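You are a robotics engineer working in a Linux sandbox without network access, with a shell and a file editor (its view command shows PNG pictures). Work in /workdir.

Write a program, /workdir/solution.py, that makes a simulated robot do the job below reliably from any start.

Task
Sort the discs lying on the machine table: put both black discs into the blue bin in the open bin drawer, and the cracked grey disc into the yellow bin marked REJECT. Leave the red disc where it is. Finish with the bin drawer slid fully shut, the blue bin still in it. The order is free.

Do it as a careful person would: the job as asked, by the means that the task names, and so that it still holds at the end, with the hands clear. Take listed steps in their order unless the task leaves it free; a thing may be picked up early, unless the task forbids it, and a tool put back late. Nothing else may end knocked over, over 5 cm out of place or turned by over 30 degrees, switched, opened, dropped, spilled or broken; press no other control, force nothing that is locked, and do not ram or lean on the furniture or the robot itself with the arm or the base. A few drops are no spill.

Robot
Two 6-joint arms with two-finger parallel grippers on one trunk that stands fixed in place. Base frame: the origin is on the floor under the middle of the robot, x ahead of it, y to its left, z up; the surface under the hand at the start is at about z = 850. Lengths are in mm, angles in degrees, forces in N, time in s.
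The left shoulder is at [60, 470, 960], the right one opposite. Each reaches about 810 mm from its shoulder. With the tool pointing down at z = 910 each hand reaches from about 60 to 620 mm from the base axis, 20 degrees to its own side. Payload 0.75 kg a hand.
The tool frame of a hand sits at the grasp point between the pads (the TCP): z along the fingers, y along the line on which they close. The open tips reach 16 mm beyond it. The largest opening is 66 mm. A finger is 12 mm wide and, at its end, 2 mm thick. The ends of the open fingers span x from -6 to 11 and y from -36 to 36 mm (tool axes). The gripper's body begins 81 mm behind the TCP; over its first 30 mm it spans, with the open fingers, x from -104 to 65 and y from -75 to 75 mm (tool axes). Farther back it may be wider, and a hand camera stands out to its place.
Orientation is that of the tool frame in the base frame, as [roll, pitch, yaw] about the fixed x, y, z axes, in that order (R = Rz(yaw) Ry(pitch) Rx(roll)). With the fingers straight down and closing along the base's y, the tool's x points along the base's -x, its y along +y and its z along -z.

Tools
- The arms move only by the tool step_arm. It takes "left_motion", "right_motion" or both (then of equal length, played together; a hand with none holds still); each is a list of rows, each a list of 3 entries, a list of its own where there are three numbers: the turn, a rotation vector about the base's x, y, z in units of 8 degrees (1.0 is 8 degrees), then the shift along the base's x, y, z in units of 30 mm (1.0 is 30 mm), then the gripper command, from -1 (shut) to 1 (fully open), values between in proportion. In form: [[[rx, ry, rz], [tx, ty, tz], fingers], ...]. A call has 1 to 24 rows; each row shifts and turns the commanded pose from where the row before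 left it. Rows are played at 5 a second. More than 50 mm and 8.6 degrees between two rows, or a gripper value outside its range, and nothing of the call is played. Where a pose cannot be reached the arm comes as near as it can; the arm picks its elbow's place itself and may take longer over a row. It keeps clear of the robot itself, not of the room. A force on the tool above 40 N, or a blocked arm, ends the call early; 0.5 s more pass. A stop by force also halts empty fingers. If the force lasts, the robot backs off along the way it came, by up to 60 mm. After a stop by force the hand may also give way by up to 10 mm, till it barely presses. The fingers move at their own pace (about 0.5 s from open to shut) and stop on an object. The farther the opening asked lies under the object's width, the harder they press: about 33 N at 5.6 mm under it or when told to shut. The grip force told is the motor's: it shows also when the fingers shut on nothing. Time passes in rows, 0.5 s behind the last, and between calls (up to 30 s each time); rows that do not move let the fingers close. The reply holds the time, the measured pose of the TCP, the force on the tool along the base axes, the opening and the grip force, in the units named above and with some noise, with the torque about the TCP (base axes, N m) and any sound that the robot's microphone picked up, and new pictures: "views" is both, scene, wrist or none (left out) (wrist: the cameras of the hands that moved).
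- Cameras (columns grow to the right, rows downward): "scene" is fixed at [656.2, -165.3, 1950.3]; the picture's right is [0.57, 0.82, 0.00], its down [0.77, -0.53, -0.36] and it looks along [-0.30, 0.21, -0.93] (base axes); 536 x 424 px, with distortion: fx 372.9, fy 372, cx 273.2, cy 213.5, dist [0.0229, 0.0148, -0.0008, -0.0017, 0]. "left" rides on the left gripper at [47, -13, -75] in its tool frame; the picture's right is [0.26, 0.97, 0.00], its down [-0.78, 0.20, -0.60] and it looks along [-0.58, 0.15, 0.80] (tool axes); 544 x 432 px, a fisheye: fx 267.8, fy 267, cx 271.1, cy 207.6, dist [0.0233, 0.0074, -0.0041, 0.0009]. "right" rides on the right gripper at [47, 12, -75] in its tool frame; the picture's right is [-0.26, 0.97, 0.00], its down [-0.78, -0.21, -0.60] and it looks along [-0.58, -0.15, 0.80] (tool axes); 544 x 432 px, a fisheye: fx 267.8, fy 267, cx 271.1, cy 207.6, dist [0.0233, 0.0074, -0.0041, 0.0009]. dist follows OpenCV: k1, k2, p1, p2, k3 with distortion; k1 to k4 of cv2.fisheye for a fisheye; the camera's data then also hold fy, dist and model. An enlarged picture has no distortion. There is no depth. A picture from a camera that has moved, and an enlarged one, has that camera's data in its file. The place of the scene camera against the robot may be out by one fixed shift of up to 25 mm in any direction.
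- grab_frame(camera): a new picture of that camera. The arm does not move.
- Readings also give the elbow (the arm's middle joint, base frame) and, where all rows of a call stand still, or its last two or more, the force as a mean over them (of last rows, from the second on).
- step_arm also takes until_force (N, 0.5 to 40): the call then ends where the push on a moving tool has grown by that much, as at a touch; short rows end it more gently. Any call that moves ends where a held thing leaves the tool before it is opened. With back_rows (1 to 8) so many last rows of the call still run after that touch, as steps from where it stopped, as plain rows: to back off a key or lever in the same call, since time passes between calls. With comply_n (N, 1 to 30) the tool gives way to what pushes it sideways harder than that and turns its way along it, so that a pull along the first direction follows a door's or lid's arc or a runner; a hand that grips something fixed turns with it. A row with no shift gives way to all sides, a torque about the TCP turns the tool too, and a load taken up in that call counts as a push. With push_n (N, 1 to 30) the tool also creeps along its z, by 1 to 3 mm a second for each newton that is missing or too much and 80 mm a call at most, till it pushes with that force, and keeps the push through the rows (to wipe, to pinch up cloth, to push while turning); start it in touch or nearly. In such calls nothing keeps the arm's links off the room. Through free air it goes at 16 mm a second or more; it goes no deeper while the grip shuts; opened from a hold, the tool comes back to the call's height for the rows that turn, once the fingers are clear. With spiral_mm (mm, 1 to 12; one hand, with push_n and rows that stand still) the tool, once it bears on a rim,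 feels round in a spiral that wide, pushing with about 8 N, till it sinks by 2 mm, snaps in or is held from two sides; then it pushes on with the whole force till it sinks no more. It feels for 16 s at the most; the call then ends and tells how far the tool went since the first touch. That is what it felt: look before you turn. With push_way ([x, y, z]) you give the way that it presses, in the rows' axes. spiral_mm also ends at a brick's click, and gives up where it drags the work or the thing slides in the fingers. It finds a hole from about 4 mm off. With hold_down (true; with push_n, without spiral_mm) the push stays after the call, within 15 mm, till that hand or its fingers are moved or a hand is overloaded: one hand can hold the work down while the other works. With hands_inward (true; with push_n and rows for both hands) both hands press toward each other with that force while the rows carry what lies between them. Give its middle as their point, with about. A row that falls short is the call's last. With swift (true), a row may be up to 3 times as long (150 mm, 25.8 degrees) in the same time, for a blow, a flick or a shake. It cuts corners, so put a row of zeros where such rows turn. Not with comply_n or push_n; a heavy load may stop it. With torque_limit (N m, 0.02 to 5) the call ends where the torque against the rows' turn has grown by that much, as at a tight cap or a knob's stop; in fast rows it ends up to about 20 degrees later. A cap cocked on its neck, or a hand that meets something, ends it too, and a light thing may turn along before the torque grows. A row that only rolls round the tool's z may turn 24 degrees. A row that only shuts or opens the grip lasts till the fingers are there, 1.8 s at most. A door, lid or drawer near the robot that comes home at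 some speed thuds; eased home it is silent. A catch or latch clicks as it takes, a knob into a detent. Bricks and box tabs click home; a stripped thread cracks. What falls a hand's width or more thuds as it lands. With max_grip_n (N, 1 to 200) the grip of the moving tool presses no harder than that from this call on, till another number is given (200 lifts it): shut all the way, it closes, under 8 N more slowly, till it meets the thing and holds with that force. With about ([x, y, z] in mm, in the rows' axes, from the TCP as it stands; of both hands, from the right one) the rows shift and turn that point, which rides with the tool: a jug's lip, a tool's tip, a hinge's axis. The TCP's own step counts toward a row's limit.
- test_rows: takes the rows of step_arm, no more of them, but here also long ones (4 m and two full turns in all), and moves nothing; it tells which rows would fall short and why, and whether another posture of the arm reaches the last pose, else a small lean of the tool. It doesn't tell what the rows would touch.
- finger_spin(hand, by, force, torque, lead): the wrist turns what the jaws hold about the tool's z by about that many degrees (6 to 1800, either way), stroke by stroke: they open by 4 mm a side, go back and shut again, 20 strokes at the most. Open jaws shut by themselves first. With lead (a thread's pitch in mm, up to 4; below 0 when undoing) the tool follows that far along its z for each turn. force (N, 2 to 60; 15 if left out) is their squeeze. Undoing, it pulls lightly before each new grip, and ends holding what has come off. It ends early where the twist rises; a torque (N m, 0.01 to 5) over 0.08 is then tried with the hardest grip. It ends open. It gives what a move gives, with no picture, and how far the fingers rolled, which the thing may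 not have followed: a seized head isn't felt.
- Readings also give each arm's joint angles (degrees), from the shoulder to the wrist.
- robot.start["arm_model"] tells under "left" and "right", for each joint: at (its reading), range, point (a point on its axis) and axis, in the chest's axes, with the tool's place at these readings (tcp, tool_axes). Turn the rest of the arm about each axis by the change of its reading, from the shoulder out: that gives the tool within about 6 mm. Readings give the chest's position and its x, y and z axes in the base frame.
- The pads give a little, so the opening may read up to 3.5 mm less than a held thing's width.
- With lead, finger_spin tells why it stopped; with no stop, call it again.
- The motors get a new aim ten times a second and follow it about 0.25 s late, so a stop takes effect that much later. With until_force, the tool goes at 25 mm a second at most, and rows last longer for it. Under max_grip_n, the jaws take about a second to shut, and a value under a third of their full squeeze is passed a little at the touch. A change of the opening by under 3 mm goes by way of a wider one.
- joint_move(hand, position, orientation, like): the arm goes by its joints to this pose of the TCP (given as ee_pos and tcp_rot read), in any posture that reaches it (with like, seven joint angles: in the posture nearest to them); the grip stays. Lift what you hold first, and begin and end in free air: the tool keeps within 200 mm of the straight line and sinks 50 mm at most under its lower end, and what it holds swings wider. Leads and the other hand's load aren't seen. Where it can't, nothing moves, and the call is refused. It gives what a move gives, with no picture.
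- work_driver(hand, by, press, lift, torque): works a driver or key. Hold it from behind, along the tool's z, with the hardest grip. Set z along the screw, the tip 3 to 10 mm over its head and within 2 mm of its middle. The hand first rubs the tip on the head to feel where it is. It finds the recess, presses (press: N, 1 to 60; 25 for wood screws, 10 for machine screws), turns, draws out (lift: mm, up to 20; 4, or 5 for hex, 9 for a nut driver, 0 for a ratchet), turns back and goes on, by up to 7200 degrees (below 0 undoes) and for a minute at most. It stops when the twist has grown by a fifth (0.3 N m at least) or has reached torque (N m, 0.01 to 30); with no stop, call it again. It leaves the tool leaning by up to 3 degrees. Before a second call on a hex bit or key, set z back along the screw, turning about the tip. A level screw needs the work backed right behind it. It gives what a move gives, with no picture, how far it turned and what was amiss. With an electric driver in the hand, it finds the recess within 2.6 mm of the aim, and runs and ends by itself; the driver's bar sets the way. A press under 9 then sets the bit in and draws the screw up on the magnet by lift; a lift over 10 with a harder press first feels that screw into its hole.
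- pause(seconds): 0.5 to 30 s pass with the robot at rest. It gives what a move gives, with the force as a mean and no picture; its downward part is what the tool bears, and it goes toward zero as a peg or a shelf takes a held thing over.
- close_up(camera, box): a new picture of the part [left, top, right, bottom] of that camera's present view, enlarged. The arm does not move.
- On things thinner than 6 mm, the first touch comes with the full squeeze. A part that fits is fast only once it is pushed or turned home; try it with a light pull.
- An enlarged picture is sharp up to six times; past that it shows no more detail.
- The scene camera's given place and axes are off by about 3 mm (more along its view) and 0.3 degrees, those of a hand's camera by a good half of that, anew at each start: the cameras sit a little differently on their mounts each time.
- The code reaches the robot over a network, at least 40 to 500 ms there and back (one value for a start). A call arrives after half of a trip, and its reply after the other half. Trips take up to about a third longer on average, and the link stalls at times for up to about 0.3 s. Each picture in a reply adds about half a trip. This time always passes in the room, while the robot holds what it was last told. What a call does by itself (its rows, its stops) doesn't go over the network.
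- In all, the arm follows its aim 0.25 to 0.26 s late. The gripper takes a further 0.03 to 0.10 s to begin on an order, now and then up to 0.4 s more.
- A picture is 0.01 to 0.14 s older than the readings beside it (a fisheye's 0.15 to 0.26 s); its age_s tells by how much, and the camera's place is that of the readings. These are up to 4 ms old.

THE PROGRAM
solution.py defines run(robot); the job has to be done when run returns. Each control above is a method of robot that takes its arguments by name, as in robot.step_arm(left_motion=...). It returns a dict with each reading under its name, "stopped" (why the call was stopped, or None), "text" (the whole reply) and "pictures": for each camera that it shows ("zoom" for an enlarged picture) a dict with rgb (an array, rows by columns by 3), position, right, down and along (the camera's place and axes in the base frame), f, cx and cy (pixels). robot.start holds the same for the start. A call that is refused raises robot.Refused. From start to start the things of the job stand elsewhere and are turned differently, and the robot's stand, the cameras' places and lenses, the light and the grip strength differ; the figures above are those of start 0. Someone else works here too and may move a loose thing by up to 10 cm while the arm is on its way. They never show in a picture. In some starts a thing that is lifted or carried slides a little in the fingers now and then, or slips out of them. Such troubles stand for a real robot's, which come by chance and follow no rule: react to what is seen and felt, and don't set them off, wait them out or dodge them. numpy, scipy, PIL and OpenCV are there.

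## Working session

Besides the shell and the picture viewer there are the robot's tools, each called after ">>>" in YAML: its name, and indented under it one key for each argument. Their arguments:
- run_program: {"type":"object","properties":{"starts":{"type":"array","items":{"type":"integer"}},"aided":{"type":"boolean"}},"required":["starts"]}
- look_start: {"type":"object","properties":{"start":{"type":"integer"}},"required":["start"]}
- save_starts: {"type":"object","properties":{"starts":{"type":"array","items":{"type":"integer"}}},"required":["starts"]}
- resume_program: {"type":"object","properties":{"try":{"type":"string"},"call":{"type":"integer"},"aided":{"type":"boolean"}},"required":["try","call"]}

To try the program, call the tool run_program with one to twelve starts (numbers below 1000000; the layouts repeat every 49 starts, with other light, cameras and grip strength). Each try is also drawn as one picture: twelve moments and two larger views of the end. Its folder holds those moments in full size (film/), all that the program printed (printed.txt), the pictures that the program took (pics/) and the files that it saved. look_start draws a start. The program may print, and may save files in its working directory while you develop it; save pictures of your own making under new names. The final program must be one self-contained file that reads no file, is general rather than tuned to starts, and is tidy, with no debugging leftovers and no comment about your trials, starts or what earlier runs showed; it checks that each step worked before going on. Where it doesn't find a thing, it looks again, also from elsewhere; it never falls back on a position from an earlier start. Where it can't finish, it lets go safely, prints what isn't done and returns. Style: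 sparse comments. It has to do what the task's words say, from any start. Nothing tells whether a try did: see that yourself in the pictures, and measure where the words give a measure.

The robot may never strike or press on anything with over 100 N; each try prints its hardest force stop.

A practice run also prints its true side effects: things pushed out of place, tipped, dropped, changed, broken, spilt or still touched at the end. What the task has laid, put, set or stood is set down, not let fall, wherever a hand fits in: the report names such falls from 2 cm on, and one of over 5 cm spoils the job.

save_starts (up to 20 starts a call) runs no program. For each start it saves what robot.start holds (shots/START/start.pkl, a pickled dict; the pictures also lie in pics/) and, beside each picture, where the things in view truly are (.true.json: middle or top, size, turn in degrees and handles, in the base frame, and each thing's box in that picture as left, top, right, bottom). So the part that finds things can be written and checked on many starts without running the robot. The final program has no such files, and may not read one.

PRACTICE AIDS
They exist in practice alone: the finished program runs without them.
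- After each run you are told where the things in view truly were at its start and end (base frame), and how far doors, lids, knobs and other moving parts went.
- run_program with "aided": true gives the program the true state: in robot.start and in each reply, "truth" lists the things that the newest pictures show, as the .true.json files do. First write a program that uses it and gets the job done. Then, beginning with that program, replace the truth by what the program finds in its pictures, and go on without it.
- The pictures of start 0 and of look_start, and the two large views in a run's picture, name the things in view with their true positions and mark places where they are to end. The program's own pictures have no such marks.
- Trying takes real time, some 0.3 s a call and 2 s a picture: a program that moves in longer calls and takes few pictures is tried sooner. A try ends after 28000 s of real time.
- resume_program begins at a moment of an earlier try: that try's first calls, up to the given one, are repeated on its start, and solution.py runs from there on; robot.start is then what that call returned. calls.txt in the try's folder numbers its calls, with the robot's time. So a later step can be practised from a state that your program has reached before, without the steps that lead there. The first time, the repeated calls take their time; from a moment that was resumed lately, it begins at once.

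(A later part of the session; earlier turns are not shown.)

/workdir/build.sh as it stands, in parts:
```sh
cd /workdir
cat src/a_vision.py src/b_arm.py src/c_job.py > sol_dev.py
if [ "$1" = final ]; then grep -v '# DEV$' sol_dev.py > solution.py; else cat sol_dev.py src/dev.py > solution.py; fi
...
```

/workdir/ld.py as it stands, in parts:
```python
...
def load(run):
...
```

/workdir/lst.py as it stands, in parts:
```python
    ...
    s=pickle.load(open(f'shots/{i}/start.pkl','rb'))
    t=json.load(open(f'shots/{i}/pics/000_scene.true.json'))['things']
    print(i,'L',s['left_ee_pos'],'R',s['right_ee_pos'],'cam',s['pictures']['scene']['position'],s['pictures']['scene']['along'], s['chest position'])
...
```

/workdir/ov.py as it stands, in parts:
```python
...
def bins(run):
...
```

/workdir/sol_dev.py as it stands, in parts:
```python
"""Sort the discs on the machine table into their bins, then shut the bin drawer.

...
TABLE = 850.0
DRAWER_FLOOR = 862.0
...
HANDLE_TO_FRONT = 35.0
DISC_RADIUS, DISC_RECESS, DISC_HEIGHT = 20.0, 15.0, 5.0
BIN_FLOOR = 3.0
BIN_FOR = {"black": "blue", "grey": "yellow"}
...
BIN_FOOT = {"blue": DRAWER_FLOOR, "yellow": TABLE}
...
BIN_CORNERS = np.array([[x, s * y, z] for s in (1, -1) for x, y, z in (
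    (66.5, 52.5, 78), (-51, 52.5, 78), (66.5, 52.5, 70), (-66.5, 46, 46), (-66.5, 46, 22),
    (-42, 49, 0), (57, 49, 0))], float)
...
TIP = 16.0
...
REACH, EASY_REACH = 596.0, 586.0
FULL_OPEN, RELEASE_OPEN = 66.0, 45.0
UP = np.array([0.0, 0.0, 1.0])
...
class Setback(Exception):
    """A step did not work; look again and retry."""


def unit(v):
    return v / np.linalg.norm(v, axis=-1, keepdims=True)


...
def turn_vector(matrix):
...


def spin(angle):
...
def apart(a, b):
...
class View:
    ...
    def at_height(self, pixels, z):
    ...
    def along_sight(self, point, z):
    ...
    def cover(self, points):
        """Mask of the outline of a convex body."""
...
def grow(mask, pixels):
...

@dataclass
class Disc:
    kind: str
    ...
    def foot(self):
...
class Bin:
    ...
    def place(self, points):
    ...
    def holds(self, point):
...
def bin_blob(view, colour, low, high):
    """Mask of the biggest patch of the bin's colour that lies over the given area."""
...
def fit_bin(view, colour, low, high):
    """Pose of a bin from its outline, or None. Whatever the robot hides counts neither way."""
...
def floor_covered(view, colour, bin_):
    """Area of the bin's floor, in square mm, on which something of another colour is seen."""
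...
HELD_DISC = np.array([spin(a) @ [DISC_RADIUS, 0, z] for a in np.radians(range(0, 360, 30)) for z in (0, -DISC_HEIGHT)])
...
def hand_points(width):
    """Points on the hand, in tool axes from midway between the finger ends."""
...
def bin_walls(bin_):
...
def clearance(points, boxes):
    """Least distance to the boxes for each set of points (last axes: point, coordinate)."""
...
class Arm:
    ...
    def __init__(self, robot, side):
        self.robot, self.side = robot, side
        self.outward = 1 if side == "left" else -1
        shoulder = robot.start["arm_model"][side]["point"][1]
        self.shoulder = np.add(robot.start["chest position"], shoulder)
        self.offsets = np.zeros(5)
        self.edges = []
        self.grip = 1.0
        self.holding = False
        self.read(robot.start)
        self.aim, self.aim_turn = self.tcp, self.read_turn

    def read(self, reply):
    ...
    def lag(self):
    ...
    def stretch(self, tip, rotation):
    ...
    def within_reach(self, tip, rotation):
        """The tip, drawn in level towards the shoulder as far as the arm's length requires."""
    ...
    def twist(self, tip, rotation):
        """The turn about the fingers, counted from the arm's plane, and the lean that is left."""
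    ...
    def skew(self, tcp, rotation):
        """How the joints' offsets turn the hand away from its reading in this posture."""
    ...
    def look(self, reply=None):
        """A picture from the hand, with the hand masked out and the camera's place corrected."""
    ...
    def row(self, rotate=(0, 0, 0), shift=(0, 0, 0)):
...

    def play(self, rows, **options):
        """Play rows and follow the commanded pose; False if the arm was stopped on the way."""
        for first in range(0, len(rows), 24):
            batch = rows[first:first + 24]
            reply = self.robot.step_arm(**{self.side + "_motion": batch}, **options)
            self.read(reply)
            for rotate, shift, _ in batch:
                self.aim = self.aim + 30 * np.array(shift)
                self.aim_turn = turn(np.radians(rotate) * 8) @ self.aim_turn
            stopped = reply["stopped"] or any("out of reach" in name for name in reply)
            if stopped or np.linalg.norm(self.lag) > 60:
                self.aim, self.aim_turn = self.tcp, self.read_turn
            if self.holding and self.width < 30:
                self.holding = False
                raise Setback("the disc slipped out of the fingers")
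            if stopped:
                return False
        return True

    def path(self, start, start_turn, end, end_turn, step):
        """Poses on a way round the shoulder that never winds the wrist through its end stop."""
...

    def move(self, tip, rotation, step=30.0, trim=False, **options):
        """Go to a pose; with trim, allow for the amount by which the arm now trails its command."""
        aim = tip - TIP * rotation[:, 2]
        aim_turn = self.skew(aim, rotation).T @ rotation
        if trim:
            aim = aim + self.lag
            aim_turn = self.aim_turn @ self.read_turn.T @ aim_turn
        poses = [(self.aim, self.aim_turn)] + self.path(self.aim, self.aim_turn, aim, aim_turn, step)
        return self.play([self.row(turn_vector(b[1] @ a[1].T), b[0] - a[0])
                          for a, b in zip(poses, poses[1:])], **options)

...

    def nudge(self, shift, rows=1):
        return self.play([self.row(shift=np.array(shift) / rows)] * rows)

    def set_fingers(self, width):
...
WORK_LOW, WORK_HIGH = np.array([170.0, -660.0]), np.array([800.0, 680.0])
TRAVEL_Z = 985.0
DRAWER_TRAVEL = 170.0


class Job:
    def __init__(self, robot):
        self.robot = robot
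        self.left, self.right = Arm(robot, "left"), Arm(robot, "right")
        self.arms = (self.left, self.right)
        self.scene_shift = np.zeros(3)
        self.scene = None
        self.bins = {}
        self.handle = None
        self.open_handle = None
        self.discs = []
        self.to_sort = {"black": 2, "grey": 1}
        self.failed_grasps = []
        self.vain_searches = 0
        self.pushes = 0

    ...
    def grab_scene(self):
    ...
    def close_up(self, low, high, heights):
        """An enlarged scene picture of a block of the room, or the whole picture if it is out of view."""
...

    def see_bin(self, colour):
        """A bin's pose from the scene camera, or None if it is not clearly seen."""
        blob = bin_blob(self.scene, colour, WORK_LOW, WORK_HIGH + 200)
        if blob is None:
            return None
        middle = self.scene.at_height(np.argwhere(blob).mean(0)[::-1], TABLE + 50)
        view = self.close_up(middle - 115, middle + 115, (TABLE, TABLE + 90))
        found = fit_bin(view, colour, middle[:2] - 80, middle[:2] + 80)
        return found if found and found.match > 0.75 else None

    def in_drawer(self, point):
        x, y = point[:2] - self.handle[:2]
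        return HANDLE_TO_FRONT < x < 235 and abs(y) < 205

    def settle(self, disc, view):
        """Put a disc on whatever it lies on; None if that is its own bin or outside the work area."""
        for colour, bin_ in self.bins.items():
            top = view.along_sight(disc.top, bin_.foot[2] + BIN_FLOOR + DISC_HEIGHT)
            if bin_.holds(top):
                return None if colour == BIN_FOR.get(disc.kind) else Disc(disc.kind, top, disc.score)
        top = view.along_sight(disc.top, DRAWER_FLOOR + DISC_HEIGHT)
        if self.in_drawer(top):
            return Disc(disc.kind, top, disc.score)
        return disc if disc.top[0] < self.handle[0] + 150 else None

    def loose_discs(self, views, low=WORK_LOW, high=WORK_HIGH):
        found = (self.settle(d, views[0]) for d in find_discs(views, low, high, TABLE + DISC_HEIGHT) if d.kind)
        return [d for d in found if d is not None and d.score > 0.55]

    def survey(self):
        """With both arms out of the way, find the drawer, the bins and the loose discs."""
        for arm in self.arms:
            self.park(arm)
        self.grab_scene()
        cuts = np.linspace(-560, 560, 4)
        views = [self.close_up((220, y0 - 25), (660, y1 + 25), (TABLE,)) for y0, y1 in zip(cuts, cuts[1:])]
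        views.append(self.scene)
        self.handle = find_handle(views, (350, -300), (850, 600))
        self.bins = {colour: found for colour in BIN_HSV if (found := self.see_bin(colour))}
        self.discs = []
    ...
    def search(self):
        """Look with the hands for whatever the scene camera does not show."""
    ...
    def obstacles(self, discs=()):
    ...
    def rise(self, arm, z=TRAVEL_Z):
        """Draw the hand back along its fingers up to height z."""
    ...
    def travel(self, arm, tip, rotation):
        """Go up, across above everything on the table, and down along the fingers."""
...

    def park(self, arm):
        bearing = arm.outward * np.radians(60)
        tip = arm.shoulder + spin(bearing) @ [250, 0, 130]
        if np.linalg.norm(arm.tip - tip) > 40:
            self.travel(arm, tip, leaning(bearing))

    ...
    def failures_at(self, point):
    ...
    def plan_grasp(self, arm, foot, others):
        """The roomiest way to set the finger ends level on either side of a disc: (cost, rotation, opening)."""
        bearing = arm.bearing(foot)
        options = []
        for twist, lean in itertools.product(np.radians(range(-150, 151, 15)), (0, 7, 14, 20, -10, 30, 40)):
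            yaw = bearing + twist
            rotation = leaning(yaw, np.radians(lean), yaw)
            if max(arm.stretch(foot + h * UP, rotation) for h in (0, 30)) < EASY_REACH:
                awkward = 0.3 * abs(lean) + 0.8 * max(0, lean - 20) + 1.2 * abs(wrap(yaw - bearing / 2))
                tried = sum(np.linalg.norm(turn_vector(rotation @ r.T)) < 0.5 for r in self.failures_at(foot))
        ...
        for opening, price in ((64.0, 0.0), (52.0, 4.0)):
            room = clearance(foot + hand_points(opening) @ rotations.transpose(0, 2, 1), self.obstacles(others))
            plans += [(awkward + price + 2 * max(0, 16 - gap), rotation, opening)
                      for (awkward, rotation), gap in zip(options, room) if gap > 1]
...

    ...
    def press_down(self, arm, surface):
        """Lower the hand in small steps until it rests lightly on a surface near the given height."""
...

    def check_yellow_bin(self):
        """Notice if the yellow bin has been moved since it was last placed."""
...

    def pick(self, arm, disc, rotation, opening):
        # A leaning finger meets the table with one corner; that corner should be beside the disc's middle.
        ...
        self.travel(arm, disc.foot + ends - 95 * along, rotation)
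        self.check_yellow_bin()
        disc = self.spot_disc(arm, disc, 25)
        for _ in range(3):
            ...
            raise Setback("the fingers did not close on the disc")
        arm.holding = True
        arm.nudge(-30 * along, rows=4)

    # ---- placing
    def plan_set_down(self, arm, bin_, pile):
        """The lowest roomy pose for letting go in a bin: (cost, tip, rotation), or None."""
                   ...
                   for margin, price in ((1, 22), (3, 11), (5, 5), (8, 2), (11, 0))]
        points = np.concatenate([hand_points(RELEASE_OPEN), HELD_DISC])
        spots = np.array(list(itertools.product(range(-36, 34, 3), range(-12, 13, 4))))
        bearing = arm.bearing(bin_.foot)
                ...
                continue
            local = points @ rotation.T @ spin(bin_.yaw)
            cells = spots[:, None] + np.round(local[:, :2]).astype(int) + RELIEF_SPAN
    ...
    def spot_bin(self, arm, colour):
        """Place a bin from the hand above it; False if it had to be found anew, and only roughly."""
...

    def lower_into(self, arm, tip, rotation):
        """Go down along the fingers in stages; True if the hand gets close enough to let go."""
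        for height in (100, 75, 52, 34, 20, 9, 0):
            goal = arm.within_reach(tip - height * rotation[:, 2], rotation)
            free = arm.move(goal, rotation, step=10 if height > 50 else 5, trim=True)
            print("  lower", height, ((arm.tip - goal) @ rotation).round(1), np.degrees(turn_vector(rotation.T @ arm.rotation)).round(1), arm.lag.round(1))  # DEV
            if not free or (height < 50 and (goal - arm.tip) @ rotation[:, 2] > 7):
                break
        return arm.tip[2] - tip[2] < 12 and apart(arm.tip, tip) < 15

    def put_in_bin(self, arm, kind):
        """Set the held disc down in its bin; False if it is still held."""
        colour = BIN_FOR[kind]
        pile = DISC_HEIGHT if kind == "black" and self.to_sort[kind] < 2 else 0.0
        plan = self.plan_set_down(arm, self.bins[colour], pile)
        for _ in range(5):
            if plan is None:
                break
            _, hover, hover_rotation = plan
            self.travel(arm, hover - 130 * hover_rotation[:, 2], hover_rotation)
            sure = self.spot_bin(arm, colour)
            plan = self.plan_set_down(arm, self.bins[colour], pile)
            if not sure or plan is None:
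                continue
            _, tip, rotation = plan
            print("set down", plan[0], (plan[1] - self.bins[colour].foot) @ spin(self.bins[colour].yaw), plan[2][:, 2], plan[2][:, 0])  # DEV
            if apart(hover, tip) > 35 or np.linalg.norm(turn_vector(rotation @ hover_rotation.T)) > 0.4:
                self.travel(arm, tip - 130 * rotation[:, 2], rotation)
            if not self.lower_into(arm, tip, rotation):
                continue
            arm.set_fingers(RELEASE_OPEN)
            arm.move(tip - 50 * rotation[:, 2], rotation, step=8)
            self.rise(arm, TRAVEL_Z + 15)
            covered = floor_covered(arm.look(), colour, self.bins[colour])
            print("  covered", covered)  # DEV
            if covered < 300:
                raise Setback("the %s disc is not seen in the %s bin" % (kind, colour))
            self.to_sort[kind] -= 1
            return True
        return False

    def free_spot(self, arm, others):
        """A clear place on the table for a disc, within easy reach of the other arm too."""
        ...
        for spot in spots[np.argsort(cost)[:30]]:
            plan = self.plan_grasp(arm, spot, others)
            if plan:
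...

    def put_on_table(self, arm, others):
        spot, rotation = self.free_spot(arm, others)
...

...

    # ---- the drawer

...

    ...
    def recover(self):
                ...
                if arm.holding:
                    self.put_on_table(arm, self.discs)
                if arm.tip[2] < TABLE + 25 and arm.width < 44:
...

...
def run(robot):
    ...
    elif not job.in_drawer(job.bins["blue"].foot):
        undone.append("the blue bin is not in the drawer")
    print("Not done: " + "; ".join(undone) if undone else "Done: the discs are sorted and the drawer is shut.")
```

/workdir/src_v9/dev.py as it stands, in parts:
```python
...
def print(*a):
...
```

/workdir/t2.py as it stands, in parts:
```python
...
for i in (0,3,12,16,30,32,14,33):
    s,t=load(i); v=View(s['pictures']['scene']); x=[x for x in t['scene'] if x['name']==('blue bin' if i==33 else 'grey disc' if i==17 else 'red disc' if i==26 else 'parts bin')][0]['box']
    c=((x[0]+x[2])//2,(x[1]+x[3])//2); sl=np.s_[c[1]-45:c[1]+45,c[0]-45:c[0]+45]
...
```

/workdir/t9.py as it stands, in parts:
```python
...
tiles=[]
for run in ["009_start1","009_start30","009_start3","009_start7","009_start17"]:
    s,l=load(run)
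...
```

```bash
cd /workdir && python3 - <<'EOF'
import re
def sub(path, old, new):
    s=open(path).read()
    assert s.count(old)==1, (path, old[:60], s.count(old))
    open(path,"w").write(s.replace(old,new))
def between(path, a, b, new):
    s=open(path).read()
    i=s.index(a); j=s.index(b,i)
    open(path,"w").write(s[:i]+new+s[j:])
A,B,C="src/a_vision.py","src/b_arm.py","src/c_job.py"

sub(A,'''    """A step did not work; look again and retry."""
''','''    """A step did not work; look again and retry."""


class Slip(Setback):
    """The held disc has left the fingers."""
''')

sub(B,'''@dataclass
class Box:''','''LOADED_HAND = np.concatenate([hand_points(RELEASE_OPEN), HELD_DISC])


@dataclass
class Box:''')

sub(B,'''                self.holding = False
                raise Setback("the disc slipped out of the fingers")
''','''                self.set_fingers(RELEASE_OPEN)
                raise Slip("the disc slipped out of the fingers")
''')

between(B,"    def move(self, tip","    def nudge(",'''    def command(self, tip, rotation, trim=False):
        """The pose to ask for; with trim, it allows for the amount by which the arm now trails its command."""
        aim = tip - TIP * rotation[:, 2]
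        aim_turn = self.skew(aim, rotation).T @ rotation
        if trim:
            return aim + self.lag, self.aim_turn @ self.read_turn.T @ aim_turn
        return aim, aim_turn

    def follow(self, commands, step):
        poses = [(self.aim, self.aim_turn)]
        for command in commands:
            poses += self.path(*poses[-1], *command, step)
        return self.play([self.row(turn_vector(b[1] @ a[1].T), b[0] - a[0]) for a, b in zip(poses, poses[1:])])

    def move(self, tip, rotation, step=30.0, trim=False):
        return self.follow([self.command(tip, rotation, trim)], step)

    def go(self, tip, rotation, **options):
        """A move through free air."""
        if not self.move(tip, rotation, **options):
            raise Setback("the %s arm was stopped on its way" % self.side)

''')
sub(B,"    def play(self, rows, **options):","    def play(self, rows):")
sub(B,'{self.side + "_motion": batch}, **options)','{self.side + "_motion": batch})')

sub(C,'''TRAVEL_Z = 985.0
DRAWER_TRAVEL = 170.0

''','''TRAVEL_Z, CARRY_Z = 985.0, TABLE + 27.0
SAG = 33.0
DRAWER_TRAVEL = 170.0
DISC_COUNT = {"black": 2, "grey": 1}


@dataclass
class Approach:
    """The way into a bin: wait at the gate, step over the wall, end in the bin's mouth, let go at the tip."""
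    rotation: np.ndarray
    gate: np.ndarray
    commands: list
    tip: np.ndarray

''')
sub(C,'''        self.bins = {}
        self.handle = None
''','''        self.bins = {}
        self.outlines = {}
        self.handle = None
''')
sub(C,'self.to_sort = {"black": 2, "grey": 1}','self.to_sort = dict(DISC_COUNT)')

between(C,"    def see_bin(","    def loose_discs(",'''    def see_bin(self, colour):
        """A bin's pose from the scene camera, or None if it is not clearly seen."""
        blob = bin_blob(self.scene, colour, WORK_LOW, WORK_HIGH + 200)
        if blob is None:
            return None
        self.outlines[colour] = blob
        middle = self.scene.at_height(np.argwhere(blob).mean(0)[::-1], TABLE + 50)
        view = self.close_up(middle - 115, middle + 115, (TABLE, TABLE + 90))
        found = fit_bin(view, colour, middle[:2] - 80, middle[:2] + 80)
        if found is None or found.match < 0.75:
            return None
        self.outlines[colour] = blob | self.scene.cover(found.place(BIN_CORNERS))
        return found

    def check_bins(self):
        """Notice a bin that has been moved: its colour shows where it did not before."""
        self.grab_scene()
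        for colour, outline in self.outlines.items():
            blob = bin_blob(self.scene, colour, WORK_LOW, WORK_HIGH + 200)
            print("  moved", colour, None if blob is None else round((blob & ~grow(outline, 1)).sum() / outline.sum(), 3))  # DEV
            if blob is not None and (blob & ~grow(outline, 1)).sum() > 0.04 * outline.sum():
                self.bins[colour] = self.see_bin(colour) or self.bins[colour]
                raise Setback("the %s bin has been moved" % colour)

    def in_drawer(self, point):
        x, y = point[:2] - self.handle[:2]
        return HANDLE_TO_FRONT < x < 235 and abs(y) < 205

    def settle(self, disc, view):
        """Put a disc on whatever it lies on; None if that is a bin or outside the work area."""
        if any(bin_.holds(view.along_sight(disc.top, bin_.foot[2] + BIN_FLOOR + DISC_HEIGHT))
               for bin_ in self.bins.values()):
            return None
        top = view.along_sight(disc.top, DRAWER_FLOOR + DISC_HEIGHT)
        if self.in_drawer(top):
            return Disc(disc.kind, top, disc.score)
        return disc if disc.top[0] < self.handle[0] + 150 else None

''')

sub(C,'''    def park(self, arm):''','''    def low_route(self, arm, tip, rotation):
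        """Poses that lead to tip just above the table, round whatever stands on it, or None."""
        start = np.append(arm.tip[:2], CARRY_Z)
        points, rotations = map(np.array, zip((start, arm.rotation), *arm.path(start, arm.rotation, tip, rotation, 25)))
        hands = LOADED_HAND[::2] @ rotations.transpose(0, 2, 1) - 12 * UP
        bow = np.sin(np.linspace(0, np.pi, len(points)))[:, None] * unit(np.cross(UP, tip - start + 1e-3))
        boxes = self.obstacles()
        best = (np.inf, None)
        for width in sorted(range(-200, 201, 25), key=abs):
            tips = points + width * bow
            if abs(width) > best[0] or any(arm.stretch(p, r) > REACH or apart(p, arm.shoulder) < 170 or p[0] < WORK_LOW[0]
                                           for p, r in zip(tips[1:-1], rotations[1:-1])):
                continue
            room = clearance(tips[:, None] + hands, boxes)
            cost = abs(width) + 3 * np.maximum(0, 25 - room).sum()
            if room.min() > min(12, room[0] - 1, room[-1] - 1) and room.min() > 0 and cost < best[0]:
                best = (cost, list(zip(tips[1:], rotations[1:])))
        return best[1]

    def carry(self, arm, tip, rotation):
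        """Take the held disc to a pose above the table, keeping it low so that a slip does no harm."""
        self.check_bins()
        route = self.low_route(arm, tip, rotation)
        print("  route", route and len(route), arm.tip, tip)  # DEV
        if route is None:
            self.travel(arm, tip + 30 * UP, rotation)
            return arm.go(tip, rotation, step=10, trim=True)
        lifted = np.append(arm.tip[:2], CARRY_Z), arm.rotation
        for _ in range(3):
            if arm.tip[2] < CARRY_Z - 10:
                arm.go(*lifted, step=12, trim=True)
        size = max(3, int(np.ceil(len(route) / 3)))
        for first in range(0, len(route), size):
            print("  carry", arm.tip, arm.lag)  # DEV
            if not arm.follow([arm.command(*pose, trim=True) for pose in route[first:first + size]], step=40):
                raise Setback("the %s arm was stopped on its way" % arm.side)
            self.check_bins()
        print("  carry", arm.tip, arm.lag)  # DEV

    def park(self, arm):''')

between(C,"    def check_yellow_bin(","    def pick(","")
sub(C,"        self.check_yellow_bin()\n","        self.check_bins()\n")
sub(C,'''        arm.holding = True
        arm.nudge(-30 * along, rows=4)
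''','''        arm.holding = True
''')
sub(C,"        points = np.concatenate([hand_points(RELEASE_OPEN), HELD_DISC])\n","")
sub(C,"local = points @ rotation.T @ spin(bin_.yaw)","local = LOADED_HAND @ rotation.T @ spin(bin_.yaw)")

between(C,"    def lower_into(","    def free_spot(",'''    def lower_into(self, arm, tip, rotation):
        """Go down along the fingers in stages; True if the hand gets close to the tip."""
        for height in (100, 75, 52, 34, 20, 9, 0):
            goal = arm.within_reach(tip - height * rotation[:, 2], rotation)
            if height and goal[2] > arm.tip[2] - 5:
                continue
            free = arm.move(goal, rotation, step=10 if height > 50 else 5, trim=True)
            print("  lower", height, ((arm.tip - goal) @ rotation).round(1), np.degrees(turn_vector(rotation.T @ arm.rotation)).round(1), arm.lag.round(1))  # DEV
            if not free or (height < 25 and (goal - arm.tip) @ rotation[:, 2] > 7):
                break
        return arm.tip[2] - tip[2] < 12 and apart(arm.tip, tip) < 15

    def plan_step_over(self, arm, mouth, rotation, source):
        """The shortest step from the open table over the walls into a bin: (gate, upper corners), or None."""
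        hand, boxes, along = LOADED_HAND[::2] @ rotation.T, self.obstacles(), rotation[:, 2]
        best = (np.inf, None)
        for direction in np.radians(range(0, 360, 20)):
            gates = np.append(mouth[:2], CARRY_Z) + np.arange(80, 290, 10)[:, None] * spin(direction)[:, 0]
            gates = gates[(gates[:, 0] > WORK_LOW[0]) & (gates[:, 0] < self.handle[0] + 10)
                          & (arm.stretch(gates + 60 * UP, rotation) < REACH)]
            gate = next((g for g in gates if clearance(g + hand - 12 * UP, boxes) > 20), None)
            if gate is None or apart(gate, arm.shoulder) < 200 or abs(arm.twist(gate, rotation)[0]) > np.radians(160):
                continue
            for z in np.arange(mouth[2] + 10, TRAVEL_Z, 6):
                corners = np.array([np.append(gate[:2], z), mouth + along * (z - mouth[2]) / along[2]])
                cost = 2 * z + apart(*corners) + 0.25 * apart(gate, source)
                if cost < best[0] and clearance(np.linspace(*corners, 12)[:, None] + hand, boxes).min() > 8:
                    best = (cost, (gate, corners + SAG * np.array([UP, along / along[2]])))
        return best[1]

    def find_approach(self, arm, kind, source):
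        """With the hand still empty, place the disc's bin and try the way into it; None if there is none."""
        colour = BIN_FOR[kind]
        pile = DISC_HEIGHT * (DISC_COUNT[kind] - self.to_sort[kind])
        arm.grip = 2 * RELEASE_OPEN / FULL_OPEN - 1
        plan = self.plan_set_down(arm, self.bins[colour], pile)
        for _ in range(5):
            if plan is None:
                break
            _, hover, hover_rotation = plan
            self.travel(arm, hover - 130 * hover_rotation[:, 2], hover_rotation)
            sure = self.spot_bin(arm, colour)
            plan = self.plan_set_down(arm, self.bins[colour], pile)
            if not sure or plan is None:
                continue
            _, tip, rotation = plan
            print("set down", plan[0], (plan[1] - self.bins[colour].foot) @ spin(self.bins[colour].yaw), plan[2][:, 2], plan[2][:, 0])  # DEV
            mouth = tip + rotation[:, 2] * max(12, self.bins[colour].foot[2] + 40 - tip[2]) / rotation[2, 2]
            step_over = self.plan_step_over(arm, mouth, rotation, source)
            if step_over is None:
                break
            if apart(hover, tip) > 35 or np.linalg.norm(turn_vector(rotation @ hover_rotation.T)) > 0.4:
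                self.travel(arm, tip - 130 * rotation[:, 2], rotation)
            if self.lower_into(arm, mouth, rotation):
                gate, corners = step_over
                print("  step over", gate, corners.tolist(), mouth)  # DEV
                commands = [arm.command(arm.within_reach(corner, rotation), rotation) for corner in corners]
                return Approach(rotation, gate, commands + [arm.command(mouth, rotation, trim=True)], tip)
        return None

    def put_in_bin(self, arm, kind, approach):
        """Set the held disc down in its bin and see that it lies there."""
        colour, rotation = BIN_FOR[kind], approach.rotation
        self.carry(arm, approach.gate, rotation)
        try:
            free = arm.follow(approach.commands, step=42)
            print("  stepped", free, (arm.tip - approach.tip) @ rotation, arm.tip[2] - self.bins[colour].foot[2], np.degrees(turn_vector(rotation.T @ arm.rotation)), arm.lag)  # DEV
            if not (self.bins[colour].holds(arm.tip) and self.lower_into(arm, approach.tip, rotation)):
                raise Setback("the hand did not get down into the %s bin" % colour)
            arm.set_fingers(RELEASE_OPEN)
        except Slip:
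            if not self.bins[colour].holds(arm.tip):
                raise
            print("The %s disc slipped out of the fingers at the %s bin." % (kind, colour))
        if arm.tip[2] < approach.tip[2] + 35:
            arm.move(approach.tip - 50 * rotation[:, 2], rotation, step=8)
        self.rise(arm, TRAVEL_Z + 15)
        covered = floor_covered(arm.look(), colour, self.bins[colour])
        print("  covered", covered)  # DEV
        if covered < 300:
            raise Setback("the %s disc is not seen in the %s bin" % (kind, colour))
        self.to_sort[kind] -= 1

''')

between(C,"    def put_on_table(","    # ---- the drawer",'''    def put_on_table(self, arm, spot, rotation):
        self.carry(arm, np.append(spot[:2], CARRY_Z), rotation)
        for height in (18, 9):
            arm.move(spot + height * UP, rotation, step=5, trim=True)
        self.press_down(arm, TABLE + 5)
        arm.set_fingers(56)
        self.rise(arm)

    # ---- sorting

    def wanted(self):
        return [disc for kind, count in self.to_sort.items()
                for disc in [d for d in self.discs if d.kind == kind and len(self.failures_at(d.top)) < 5][:count]]

    def choose(self):
        """The cheapest move: (arm, disc, grasp, whether that arm reaches the disc's bin), or None."""
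        choices = []
        for arm in self.arms:
            set_down = {kind: self.plan_set_down(arm, self.bins[BIN_FOR[kind]], 0.0)
                        for kind in {d.kind for d in self.wanted()}}
            for disc in self.wanted():
                grasp = self.plan_grasp(arm, disc.foot, [d for d in self.discs if d is not disc])
                if grasp:
                    direct = set_down[disc.kind]
                    cost = grasp[0] + (min(direct[0], 60) if direct else 65) + 10 * len(self.failures_at(disc.top))
                    choices.append((cost, (arm, disc, grasp[1:], direct is not None)))
        print("  choices", [(round(c), a.side, d.kind, d.top[:2], g[0][:, 2], g[1], e) for c, (a, d, g, e) in choices])  # DEV
        return min(choices, key=lambda choice: choice[0])[1] if choices else None

    def sort_next(self):
        """Take one disc to its bin, or to where the other arm can take it over; True once none is left."""
        self.survey()
        for kind, count in DISC_COUNT.items():
            plainly_loose = sum(d.kind == kind and d.score > 0.7 for d in self.discs)
            self.to_sort[kind] = max(self.to_sort[kind], min(count, plainly_loose))
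        if not any(self.to_sort.values()):
            return True
        if not self.wanted():
            self.search()
        choice = self.choose()
        if choice is None:
            self.vain_searches += 1
            return self.vain_searches >= 2
        arm, disc, (rotation, opening), direct = choice
        print("take", arm.side, disc.kind, disc.top[:2], "direct" if direct else "relay")  # DEV
        self.discs = [d for d in self.discs if d is not disc]
        self.failed_grasps.append((disc.top, rotation))
        approach = self.find_approach(arm, disc.kind, disc.foot) if direct else None
        relay = None if approach else self.free_spot(arm)
        self.pick(arm, disc, rotation, opening)
        self.failed_grasps.pop()
        if approach:
            self.put_in_bin(arm, disc.kind, approach)
        else:
            self.put_on_table(arm, *relay)
        return False

''')
sub(C,"    def free_spot(self, arm, others):","    def free_spot(self, arm):")
sub(C,"self.obstacles(others))\n        cost = [max","self.obstacles(self.discs))\n        cost = [max")
sub(C,"plan = self.plan_grasp(arm, spot, others)","plan = self.plan_grasp(arm, spot, self.discs)")
sub(C,"self.put_on_table(arm, self.discs)","self.put_on_table(arm, *self.free_spot(arm))")
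EOF
bash build.sh; cat > t11.py <<'EOF'
# plan the low route and the step over for saved layouts, and draw them
from ld import *
import sol_dev as S, time, json, sys
S.print=lambda *a:None
np.set_printoptions(precision=0,suppress=True,linewidth=200)
s,l=load("009_start1")
class R: start=s
tiles=[]
for i in map(int,sys.argv[1:]):
    T=json.load(open(f'shots/{i}/pics/000_scene.true.json'))['things']
    job=S.Job(R)
    g=lambda n:[t for t in T if t['name']==n]
    job.handle=np.array(g('bin drawer')[0]['handles'][0])
    for c,n in (("blue","blue bin"),("yellow","parts bin")):
        t=g(n)[0]; yaw=np.radians(t['yaw']+90)
        job.bins[c]=S.Bin(np.array([*t['centre'][:2],S.BIN_FOOT[c]]),yaw)
    job.discs=[S.Disc(t['name'].split()[0],np.array([*t['centre'][:2],855.]),1) for t in T if t['name'].endswith('disc') and t['centre'][0]<650]
    im=np.full((330,640,3),255,np.uint8); P=lambda p:(int(320-p[1]/2),int(330-(p[0]-150)/2))
    for b in job.obstacles():
        q=b.origin+np.array([[b.low[0],b.low[1],0],[b.low[0],b.high[1],0],[b.high[0],b.high[1],0],[b.high[0],b.low[1],0]])@S.spin(b.yaw).T
        cv2.polylines(im,[np.array([P(p) for p in q])],True,(120,120,120),1)
    alld=job.discs
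    for d in alld:
        cv2.circle(im,P(d.top),10,{"red":(0,0,255),"black":(0,0,0),"grey":(150,150,150)}[d.kind],-1)
    for d in alld:
        if d.kind=="red": continue
        job.discs=alld; job.wanted=lambda:[d]
        arm,_,(rot,op),direct=job.choose()
        job.discs=[e for e in alld if e is not d]
        t0=time.time()
        if direct:
            b=job.bins[S.BIN_FOR[d.kind]]
            _,tip,R1=job.plan_set_down(arm,b,0); t0=time.time()
            mouth=tip+R1[:,2]*max(12,b.foot[2]+40-tip[2])/R1[2,2]
            so=job.plan_step_over(arm,mouth,R1,d.foot)
            if so is None: print(i,d.kind,"NO STEP"); continue
            gate,cs=so
            cv2.line(im,P(gate),P(mouth),(0,0,255),2)
            info=f"tip {tip[2]-b.foot[2]:.0f} over {S.apart(gate,mouth):.0f} z {cs[0,2]:.0f} room {S.clearance(mouth+S.LOADED_HAND@R1.T,S.bin_walls(b)):.0f}"
        else:
            spot,R1=job.free_spot(arm); gate=np.append(spot[:2],S.CARRY_Z); info="relay"
        t1=time.time()
        arm.tcp=d.foot-16*rot[:,2]; arm.read_turn=rot
        r=job.low_route(arm,gate,R1)
        print(i,arm.side,d.kind,info,"route",r and len(r),f"{t1-t0:.1f}s {time.time()-t1:.1f}s")
        if r: cv2.polylines(im,[np.array([P(d.top)]+[P(p) for p,_ in r])],False,(0,160,0),1)
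    cv2.putText(im,str(i),(5,20),0,0.7,(0,0,0),2); tiles.append(im)
while len(tiles)%2: tiles.append(tiles[0]*0)
cv2.imwrite("v/a.png",np.vstack([np.hstack(tiles[i:i+2]) for i in range(0,len(tiles),2)]))
EOF
python3 t11.py 0 1 6 8 12 13 30 33
```

```text
0 left black tip 10 over 170 z 969 room 20 route 15 0.4s 0.2s
0 left black tip 10 over 170 z 969 room 20 route 13 0.4s 0.1s
0 right grey tip 7 over 110 z 945 room 19 route None 0.9s 0.2s
1 left black tip 14 over 180 z 969 room 11 route 13 0.4s 0.0s
1 left black tip 14 over 180 z 969 room 11 route 15 0.3s 0.0s
1 left grey tip 19 over 110 z 951 room 9 route 8 0.2s 0.0s
6 left black tip 10 over 170 z 969 room 20 route 19 0.4s 0.2s
6 left black tip 10 over 170 z 969 room 20 route 15 0.3s 0.2s
6 right grey tip 4 over 120 z 975 room 18 route 11 0.5s 0.0s
8 left black tip 10 over 170 z 963 room 20 route 20 0.3s 0.2s
8 left black tip 10 over 170 z 963 room 20 route 17 0.2s 0.1s
8 right grey tip 4 over 110 z 939 room 18 route None 0.6s 0.1s
12 right black relay route 9 0.1s 0.0s
12 left black tip 14 over 180 z 969 room 11 route 14 0.3s 0.0s
12 right grey tip 4 over 110 z 939 room 18 route 15 0.5s 0.1s
13 left black tip 10 over 170 z 963 room 20 route 18 0.3s 0.2s
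13 left black tip 10 over 170 z 963 room 20 route 14 0.3s 0.2s
13 right grey tip 7 over 110 z 945 room 20 route 11 0.3s 0.0s
30 left black tip 22 over 180 z 969 room 9 route 17 0.3s 0.1s
30 left black tip 22 over 180 z 969 room 9 route 14 0.3s 0.0s
30 right grey tip 4 over 120 z 975 room 18 route 7 0.3s 0.0s
33 left black tip 29 over 190 z 994 room 6 route 14 0.4s 0.1s
33 left black tip 29 over 190 z 994 room 6 route 15 0.4s 0.0s
33 right grey tip 4 over 110 z 939 room 18 route 7 0.2s 0.0s
```

View /workdir/v/a.png

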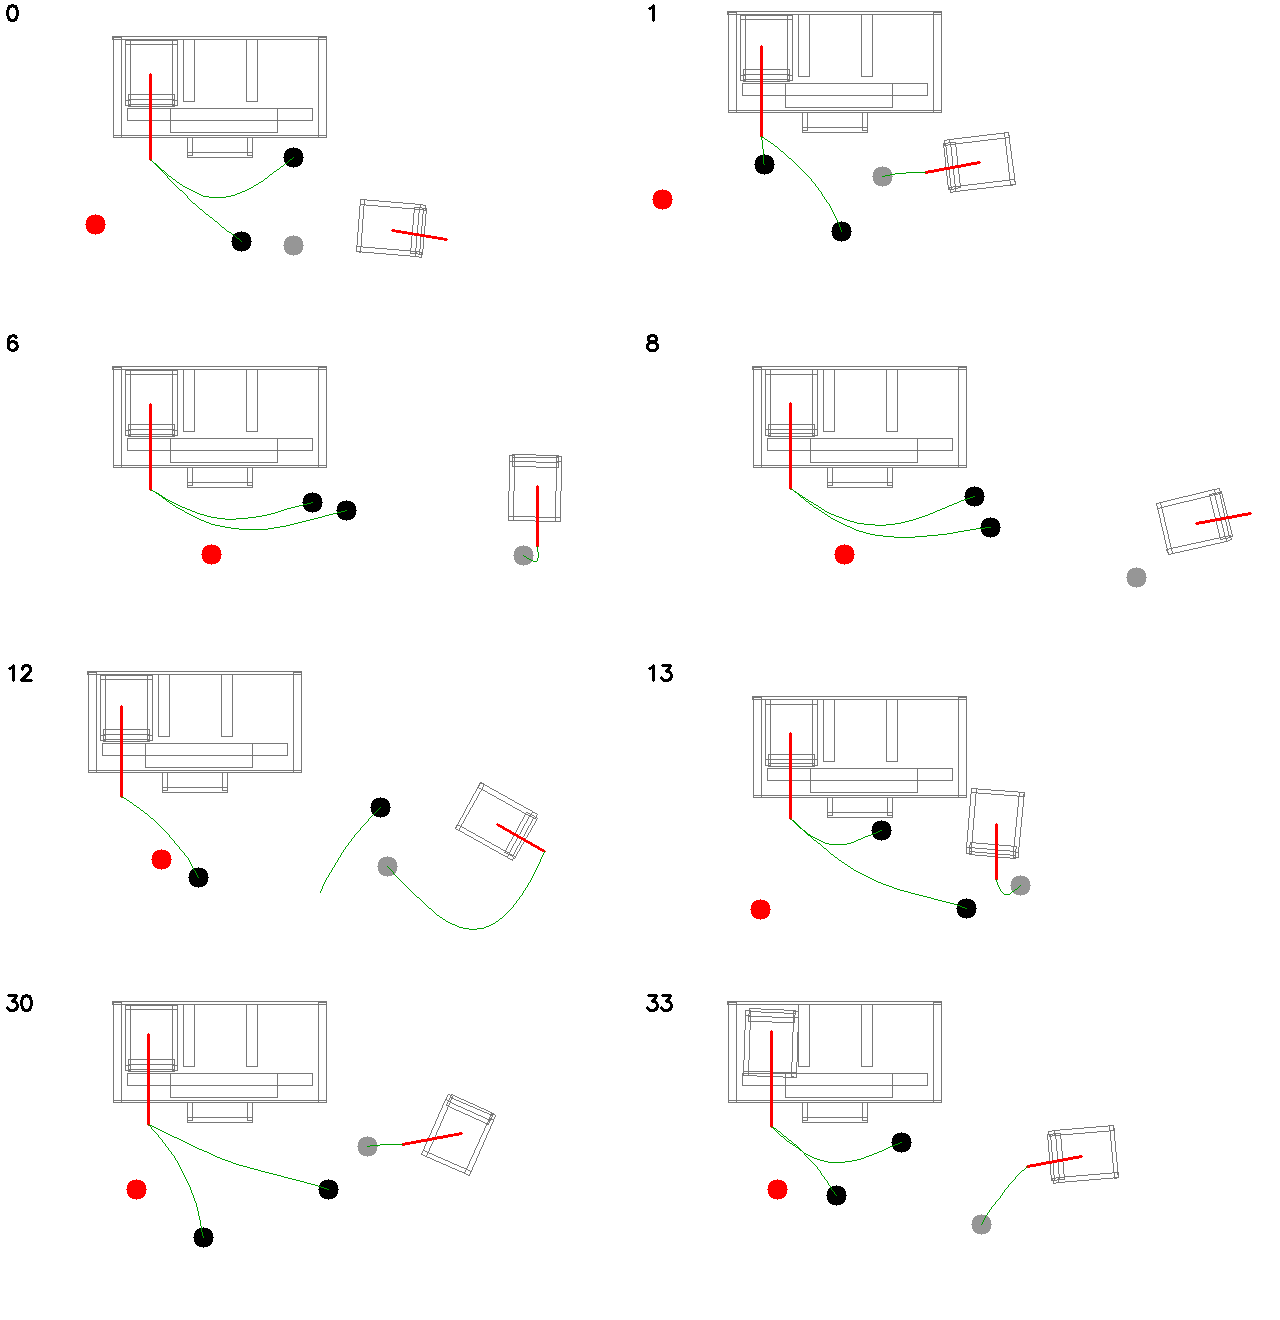

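```bash
cd /workdir && cat > ed.py <<'EOF'
def sub(path, old, new):
    s=open(path).read()
    assert s.count(old)==1, (path, old[:60], s.count(old))
    open(path,"w").write(s.replace(old,new))
def between(path, a, b, new):
    s=open(path).read()
    i=s.index(a); j=s.index(b,i)
    open(path,"w").write(s[:i]+new+s[j:])
A,B,C="src/a_vision.py","src/b_arm.py","src/c_job.py"
EOF
python3 - <<'EOF'
from ed import *
sub(C,"cost = 2 * z + apart(*corners) + 0.25 * apart(gate, source)","cost = 2 * z + apart(*corners) - 70 * unit(gate - mouth) @ unit(source - mouth)")
sub(C,'''            cost = abs(width) + 3 * np.maximum(0, 25 - room).sum()
''','''            crowding = sum(max(0, 55 - min(apart(p, d.top) for p in tips)) for d in self.discs)
            cost = abs(width) + 3 * np.maximum(0, 25 - room).sum() + 2 * crowding
''')
sub(C,'''                commands = [arm.command(arm.within_reach(corner, rotation), rotation) for corner in corners]
                return Approach(rotation, gate, commands + [arm.command(mouth, rotation, trim=True)], tip)
''','''                over = [arm.command(arm.within_reach(corner, rotation), rotation) for corner in corners]
                down = [arm.command(mouth - height * rotation[:, 2], rotation, trim=True) for height in (12, 0)]
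                return Approach(rotation, gate, over + down, tip)
''')
EOF
bash build.sh; python3 t11.py $(seq 0 34) | awk '{print}' | cut -c1-90 | paste - - - | sed 's/\t/ | /g' | sed -E 's/ [0-9.]+s [0-9.]+s//g'; python3 t11.py 0 8 12 16 18 21 22 25 >/dev/null
```

```text
Still running in the background as job /tmp/bash_jobs.1000/763a16bcea1e (pid 3366).
```

View /workdir/v/a.png

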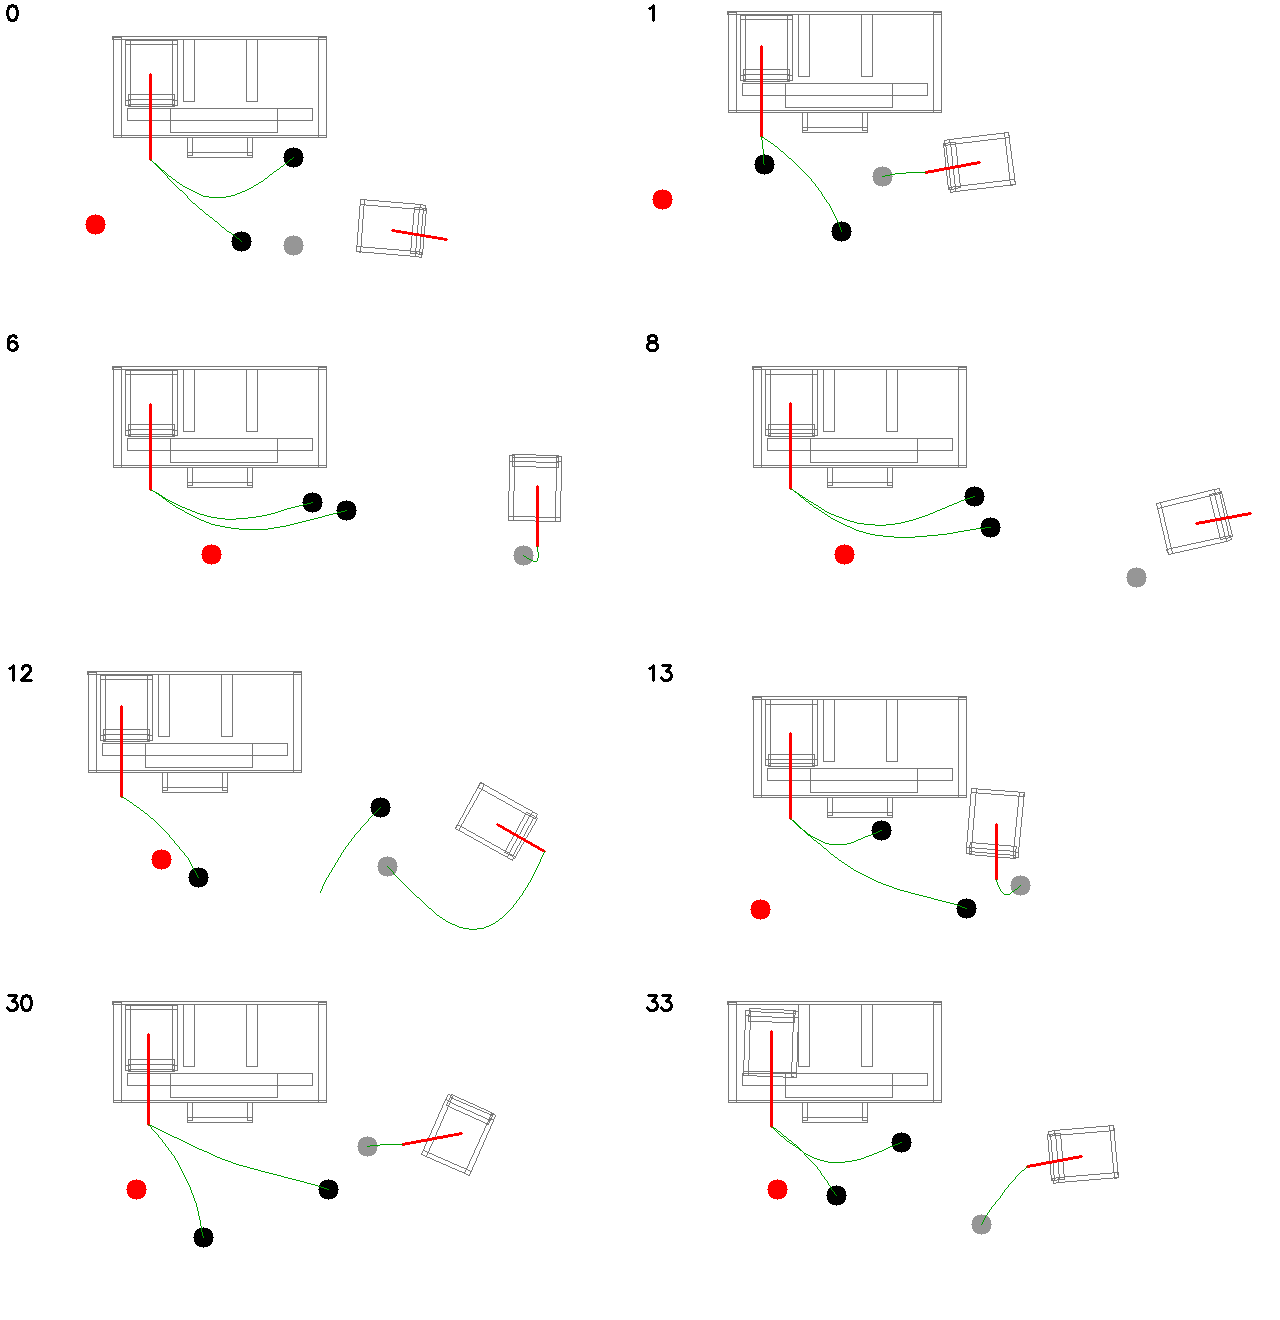

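```bash
cat /tmp/bash_jobs.1000/763a16bcea1e/stdout | sed 's/black/b/g; s/grey/g/g; s/left/L/g; s/right/R/g; s/ route/ rt/g'; cat /tmp/bash_jobs.1000/763a16bcea1e/stderr | tail
```

```text
0 L b tip 10 over 170 z 969 room 20 rt 15 | 0 L b tip 10 over 170 z 969 room 20 rt 13 | 0 R g tip 7 over 120 z 975 room 19 rt 6
1 L b tip 14 over 180 z 969 room 11 rt 13 | 1 L b tip 14 over 180 z 969 room 11 rt 15 | 1 L g tip 19 over 110 z 951 room 9 rt 8
2 L b tip 12 over 180 z 969 room 14 rt 14 | 2 L b tip 12 over 180 z 969 room 14 rt 15 | 2 R g tip 5 over 110 z 939 room 15 rt 13
3 L b tip 10 over 170 z 969 room 20 rt 13 | 3 L b tip 10 over 170 z 969 room 20 rt 14 | 3 R g tip 7 over 110 z 975 room 19 rt 9
4 L b tip 10 over 170 z 969 room 20 rt 13 | 4 L b tip 10 over 170 z 969 room 20 rt 12 | 4 R g tip 4 over 110 z 939 room 18 rt 15
5 L b tip 12 over 180 z 969 room 14 rt 15 | 5 L b tip 12 over 180 z 969 room 14 rt 13 | 5 R g tip 4 over 120 z 939 room 18 rt 8
6 L b tip 10 over 170 z 969 room 20 rt 19 | 6 L b tip 10 over 170 z 969 room 20 rt 15 | 6 R g tip 4 over 120 z 975 room 18 rt 11
7 L b tip 10 over 170 z 969 room 20 rt 16 | 7 L b tip 10 over 170 z 969 room 20 rt 13 | 7 R g tip 5 over 110 z 975 room 18 rt 13
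8 L b tip 10 over 170 z 963 room 20 rt 20 | 8 L b tip 10 over 170 z 963 room 20 rt 17 | 8 R g tip 4 over 120 z 975 room 18 rt 4
9 L b tip 10 over 170 z 969 room 20 rt 14 | 9 L b tip 10 over 170 z 969 room 20 rt 12 | 9 R g tip 4 over 110 z 975 room 18 rt 5
10 L b tip 10 over 170 z 969 room 20 rt 14 | 10 L b tip 10 over 170 z 969 room 20 rt 15 | 10 R g tip 4 over 110 z 975 room 18 rt 11
11 R b relay rt 8 | 11 L b tip 10 over 170 z 969 room 20 rt 17 | 11 R g tip 4 over 110 z 939 room 18 rt 6
12 R b relay rt 9 | 12 L b tip 14 over 180 z 969 room 11 rt 14 | 12 R g tip 4 over 110 z 975 room 18 rt 9
13 L b tip 10 over 170 z 963 room 20 rt 18 | 13 L b tip 10 over 170 z 963 room 20 rt 14 | 13 R g tip 7 over 110 z 945 room 20 rt 11
14 L b tip 10 over 170 z 963 room 20 rt 12 | 14 L b tip 10 over 170 z 963 room 20 rt 13 | 14 R g tip 7 over 130 z 975 room 19 rt 8
15 L b tip 22 over 180 z 969 room 9 rt 10 | 15 L b tip 22 over 180 z 969 room 9 rt 21 | 15 R g tip 4 over 100 z 975 room 18 rt 9
16 L b tip 10 over 170 z 969 room 20 rt 21 | 16 L b tip 10 over 170 z 969 room 20 rt 23 | 16 R g tip 4 over 110 z 975 room 18 rt 3
17 L b tip 10 over 170 z 963 room 20 rt 13 | 17 L b tip 10 over 170 z 963 room 20 rt 14 | 17 R g tip 4 over 110 z 939 room 18 rt 10
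18 R b relay rt 10 | 18 L b tip 10 over 170 z 963 room 20 rt 17 | 18 R g tip 7 over 110 z 945 room 19 rt 6
19 L b tip 10 over 170 z 963 room 20 rt 18 | 19 L b tip 10 over 170 z 963 room 20 rt 12 | 19 R g tip 4 over 110 z 939 room 18 rt 8
20 L b tip 10 over 170 z 969 room 20 rt 17 | 20 L b tip 10 over 170 z 969 room 20 rt 14 | 20 R g tip 4 over 120 z 939 room 18 rt 12
21 L b tip 10 over 170 z 969 room 20 rt 18 | 21 L b tip 10 over 170 z 969 room 20 rt 15 | 21 R g tip 7 over 110 z 975 room 19 rt 12
22 R b relay rt 9 | 22 L b tip 19 over 180 z 975 room 9 rt 14 | 22 R g tip 7 over 110 z 975 room 19 rt 5
23 L b tip 10 over 170 z 969 room 20 rt 14 | 23 L b tip 10 over 170 z 969 room 20 rt 13 | 23 R g tip 4 over 110 z 939 room 18 rt 6
24 L b tip 10 over 170 z 969 room 20 rt 12 | 24 L b tip 10 over 170 z 969 room 20 rt 14 | 24 R g tip 4 over 110 z 939 room 18 rt 10
25 L b tip 12 over 180 z 969 room 14 rt 16 | 25 L b tip 12 over 180 z 969 room 14 rt 14 | 25 R g tip 4 over 110 z 939 room 18 rt 8
26 L b tip 10 over 170 z 969 room 20 rt 13 | 26 L b tip 10 over 170 z 969 room 20 rt 15 | 26 R g tip 5 over 100 z 975 room 19 rt 7
27 L b tip 10 over 170 z 963 room 20 rt 13 | 27 L b tip 10 over 170 z 963 room 20 rt 14 | 27 R g tip 5 over 110 z 939 room 18 rt 11
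28 L b tip 10 over 170 z 969 room 20 rt 16 | 28 L b tip 10 over 170 z 969 room 20 rt 18 | 28 R g tip 4 over 110 z 975 room 18 rt 7
29 L b tip 10 over 170 z 969 room 20 rt 19 | 29 L b tip 10 over 170 z 969 room 20 rt 14 | 29 R g tip 4 over 120 z 975 room 18 rt 2
30 L b tip 22 over 180 z 969 room 9 rt 17 | 30 L b tip 22 over 180 z 969 room 9 rt 14 | 30 R g tip 4 over 120 z 975 room 18 rt 7
31 L b tip 10 over 170 z 969 room 20 rt 13 | 31 L b tip 10 over 170 z 969 room 20 rt 15 | 31 R g tip 4 over 120 z 939 room 18 rt 14
32 L b tip 22 over 180 z 969 room 9 rt 15 | 32 L b tip 22 over 180 z 969 room 9 rt 17 | 32 R g tip 4 over 110 z 939 room 18 rt 12
33 L b tip 29 over 190 z 994 room 6 rt 14 | 33 L b tip 29 over 190 z 994 room 6 rt 15 | 33 R g tip 4 over 110 z 939 room 18 rt 7
34 L b tip 10 over 170 z 963 room 20 rt 13 | 34 L b tip 10 over 170 z 963 room 20 rt 14 | 34 R g tip 4 over 120 z 975 room 18 rt 7
```

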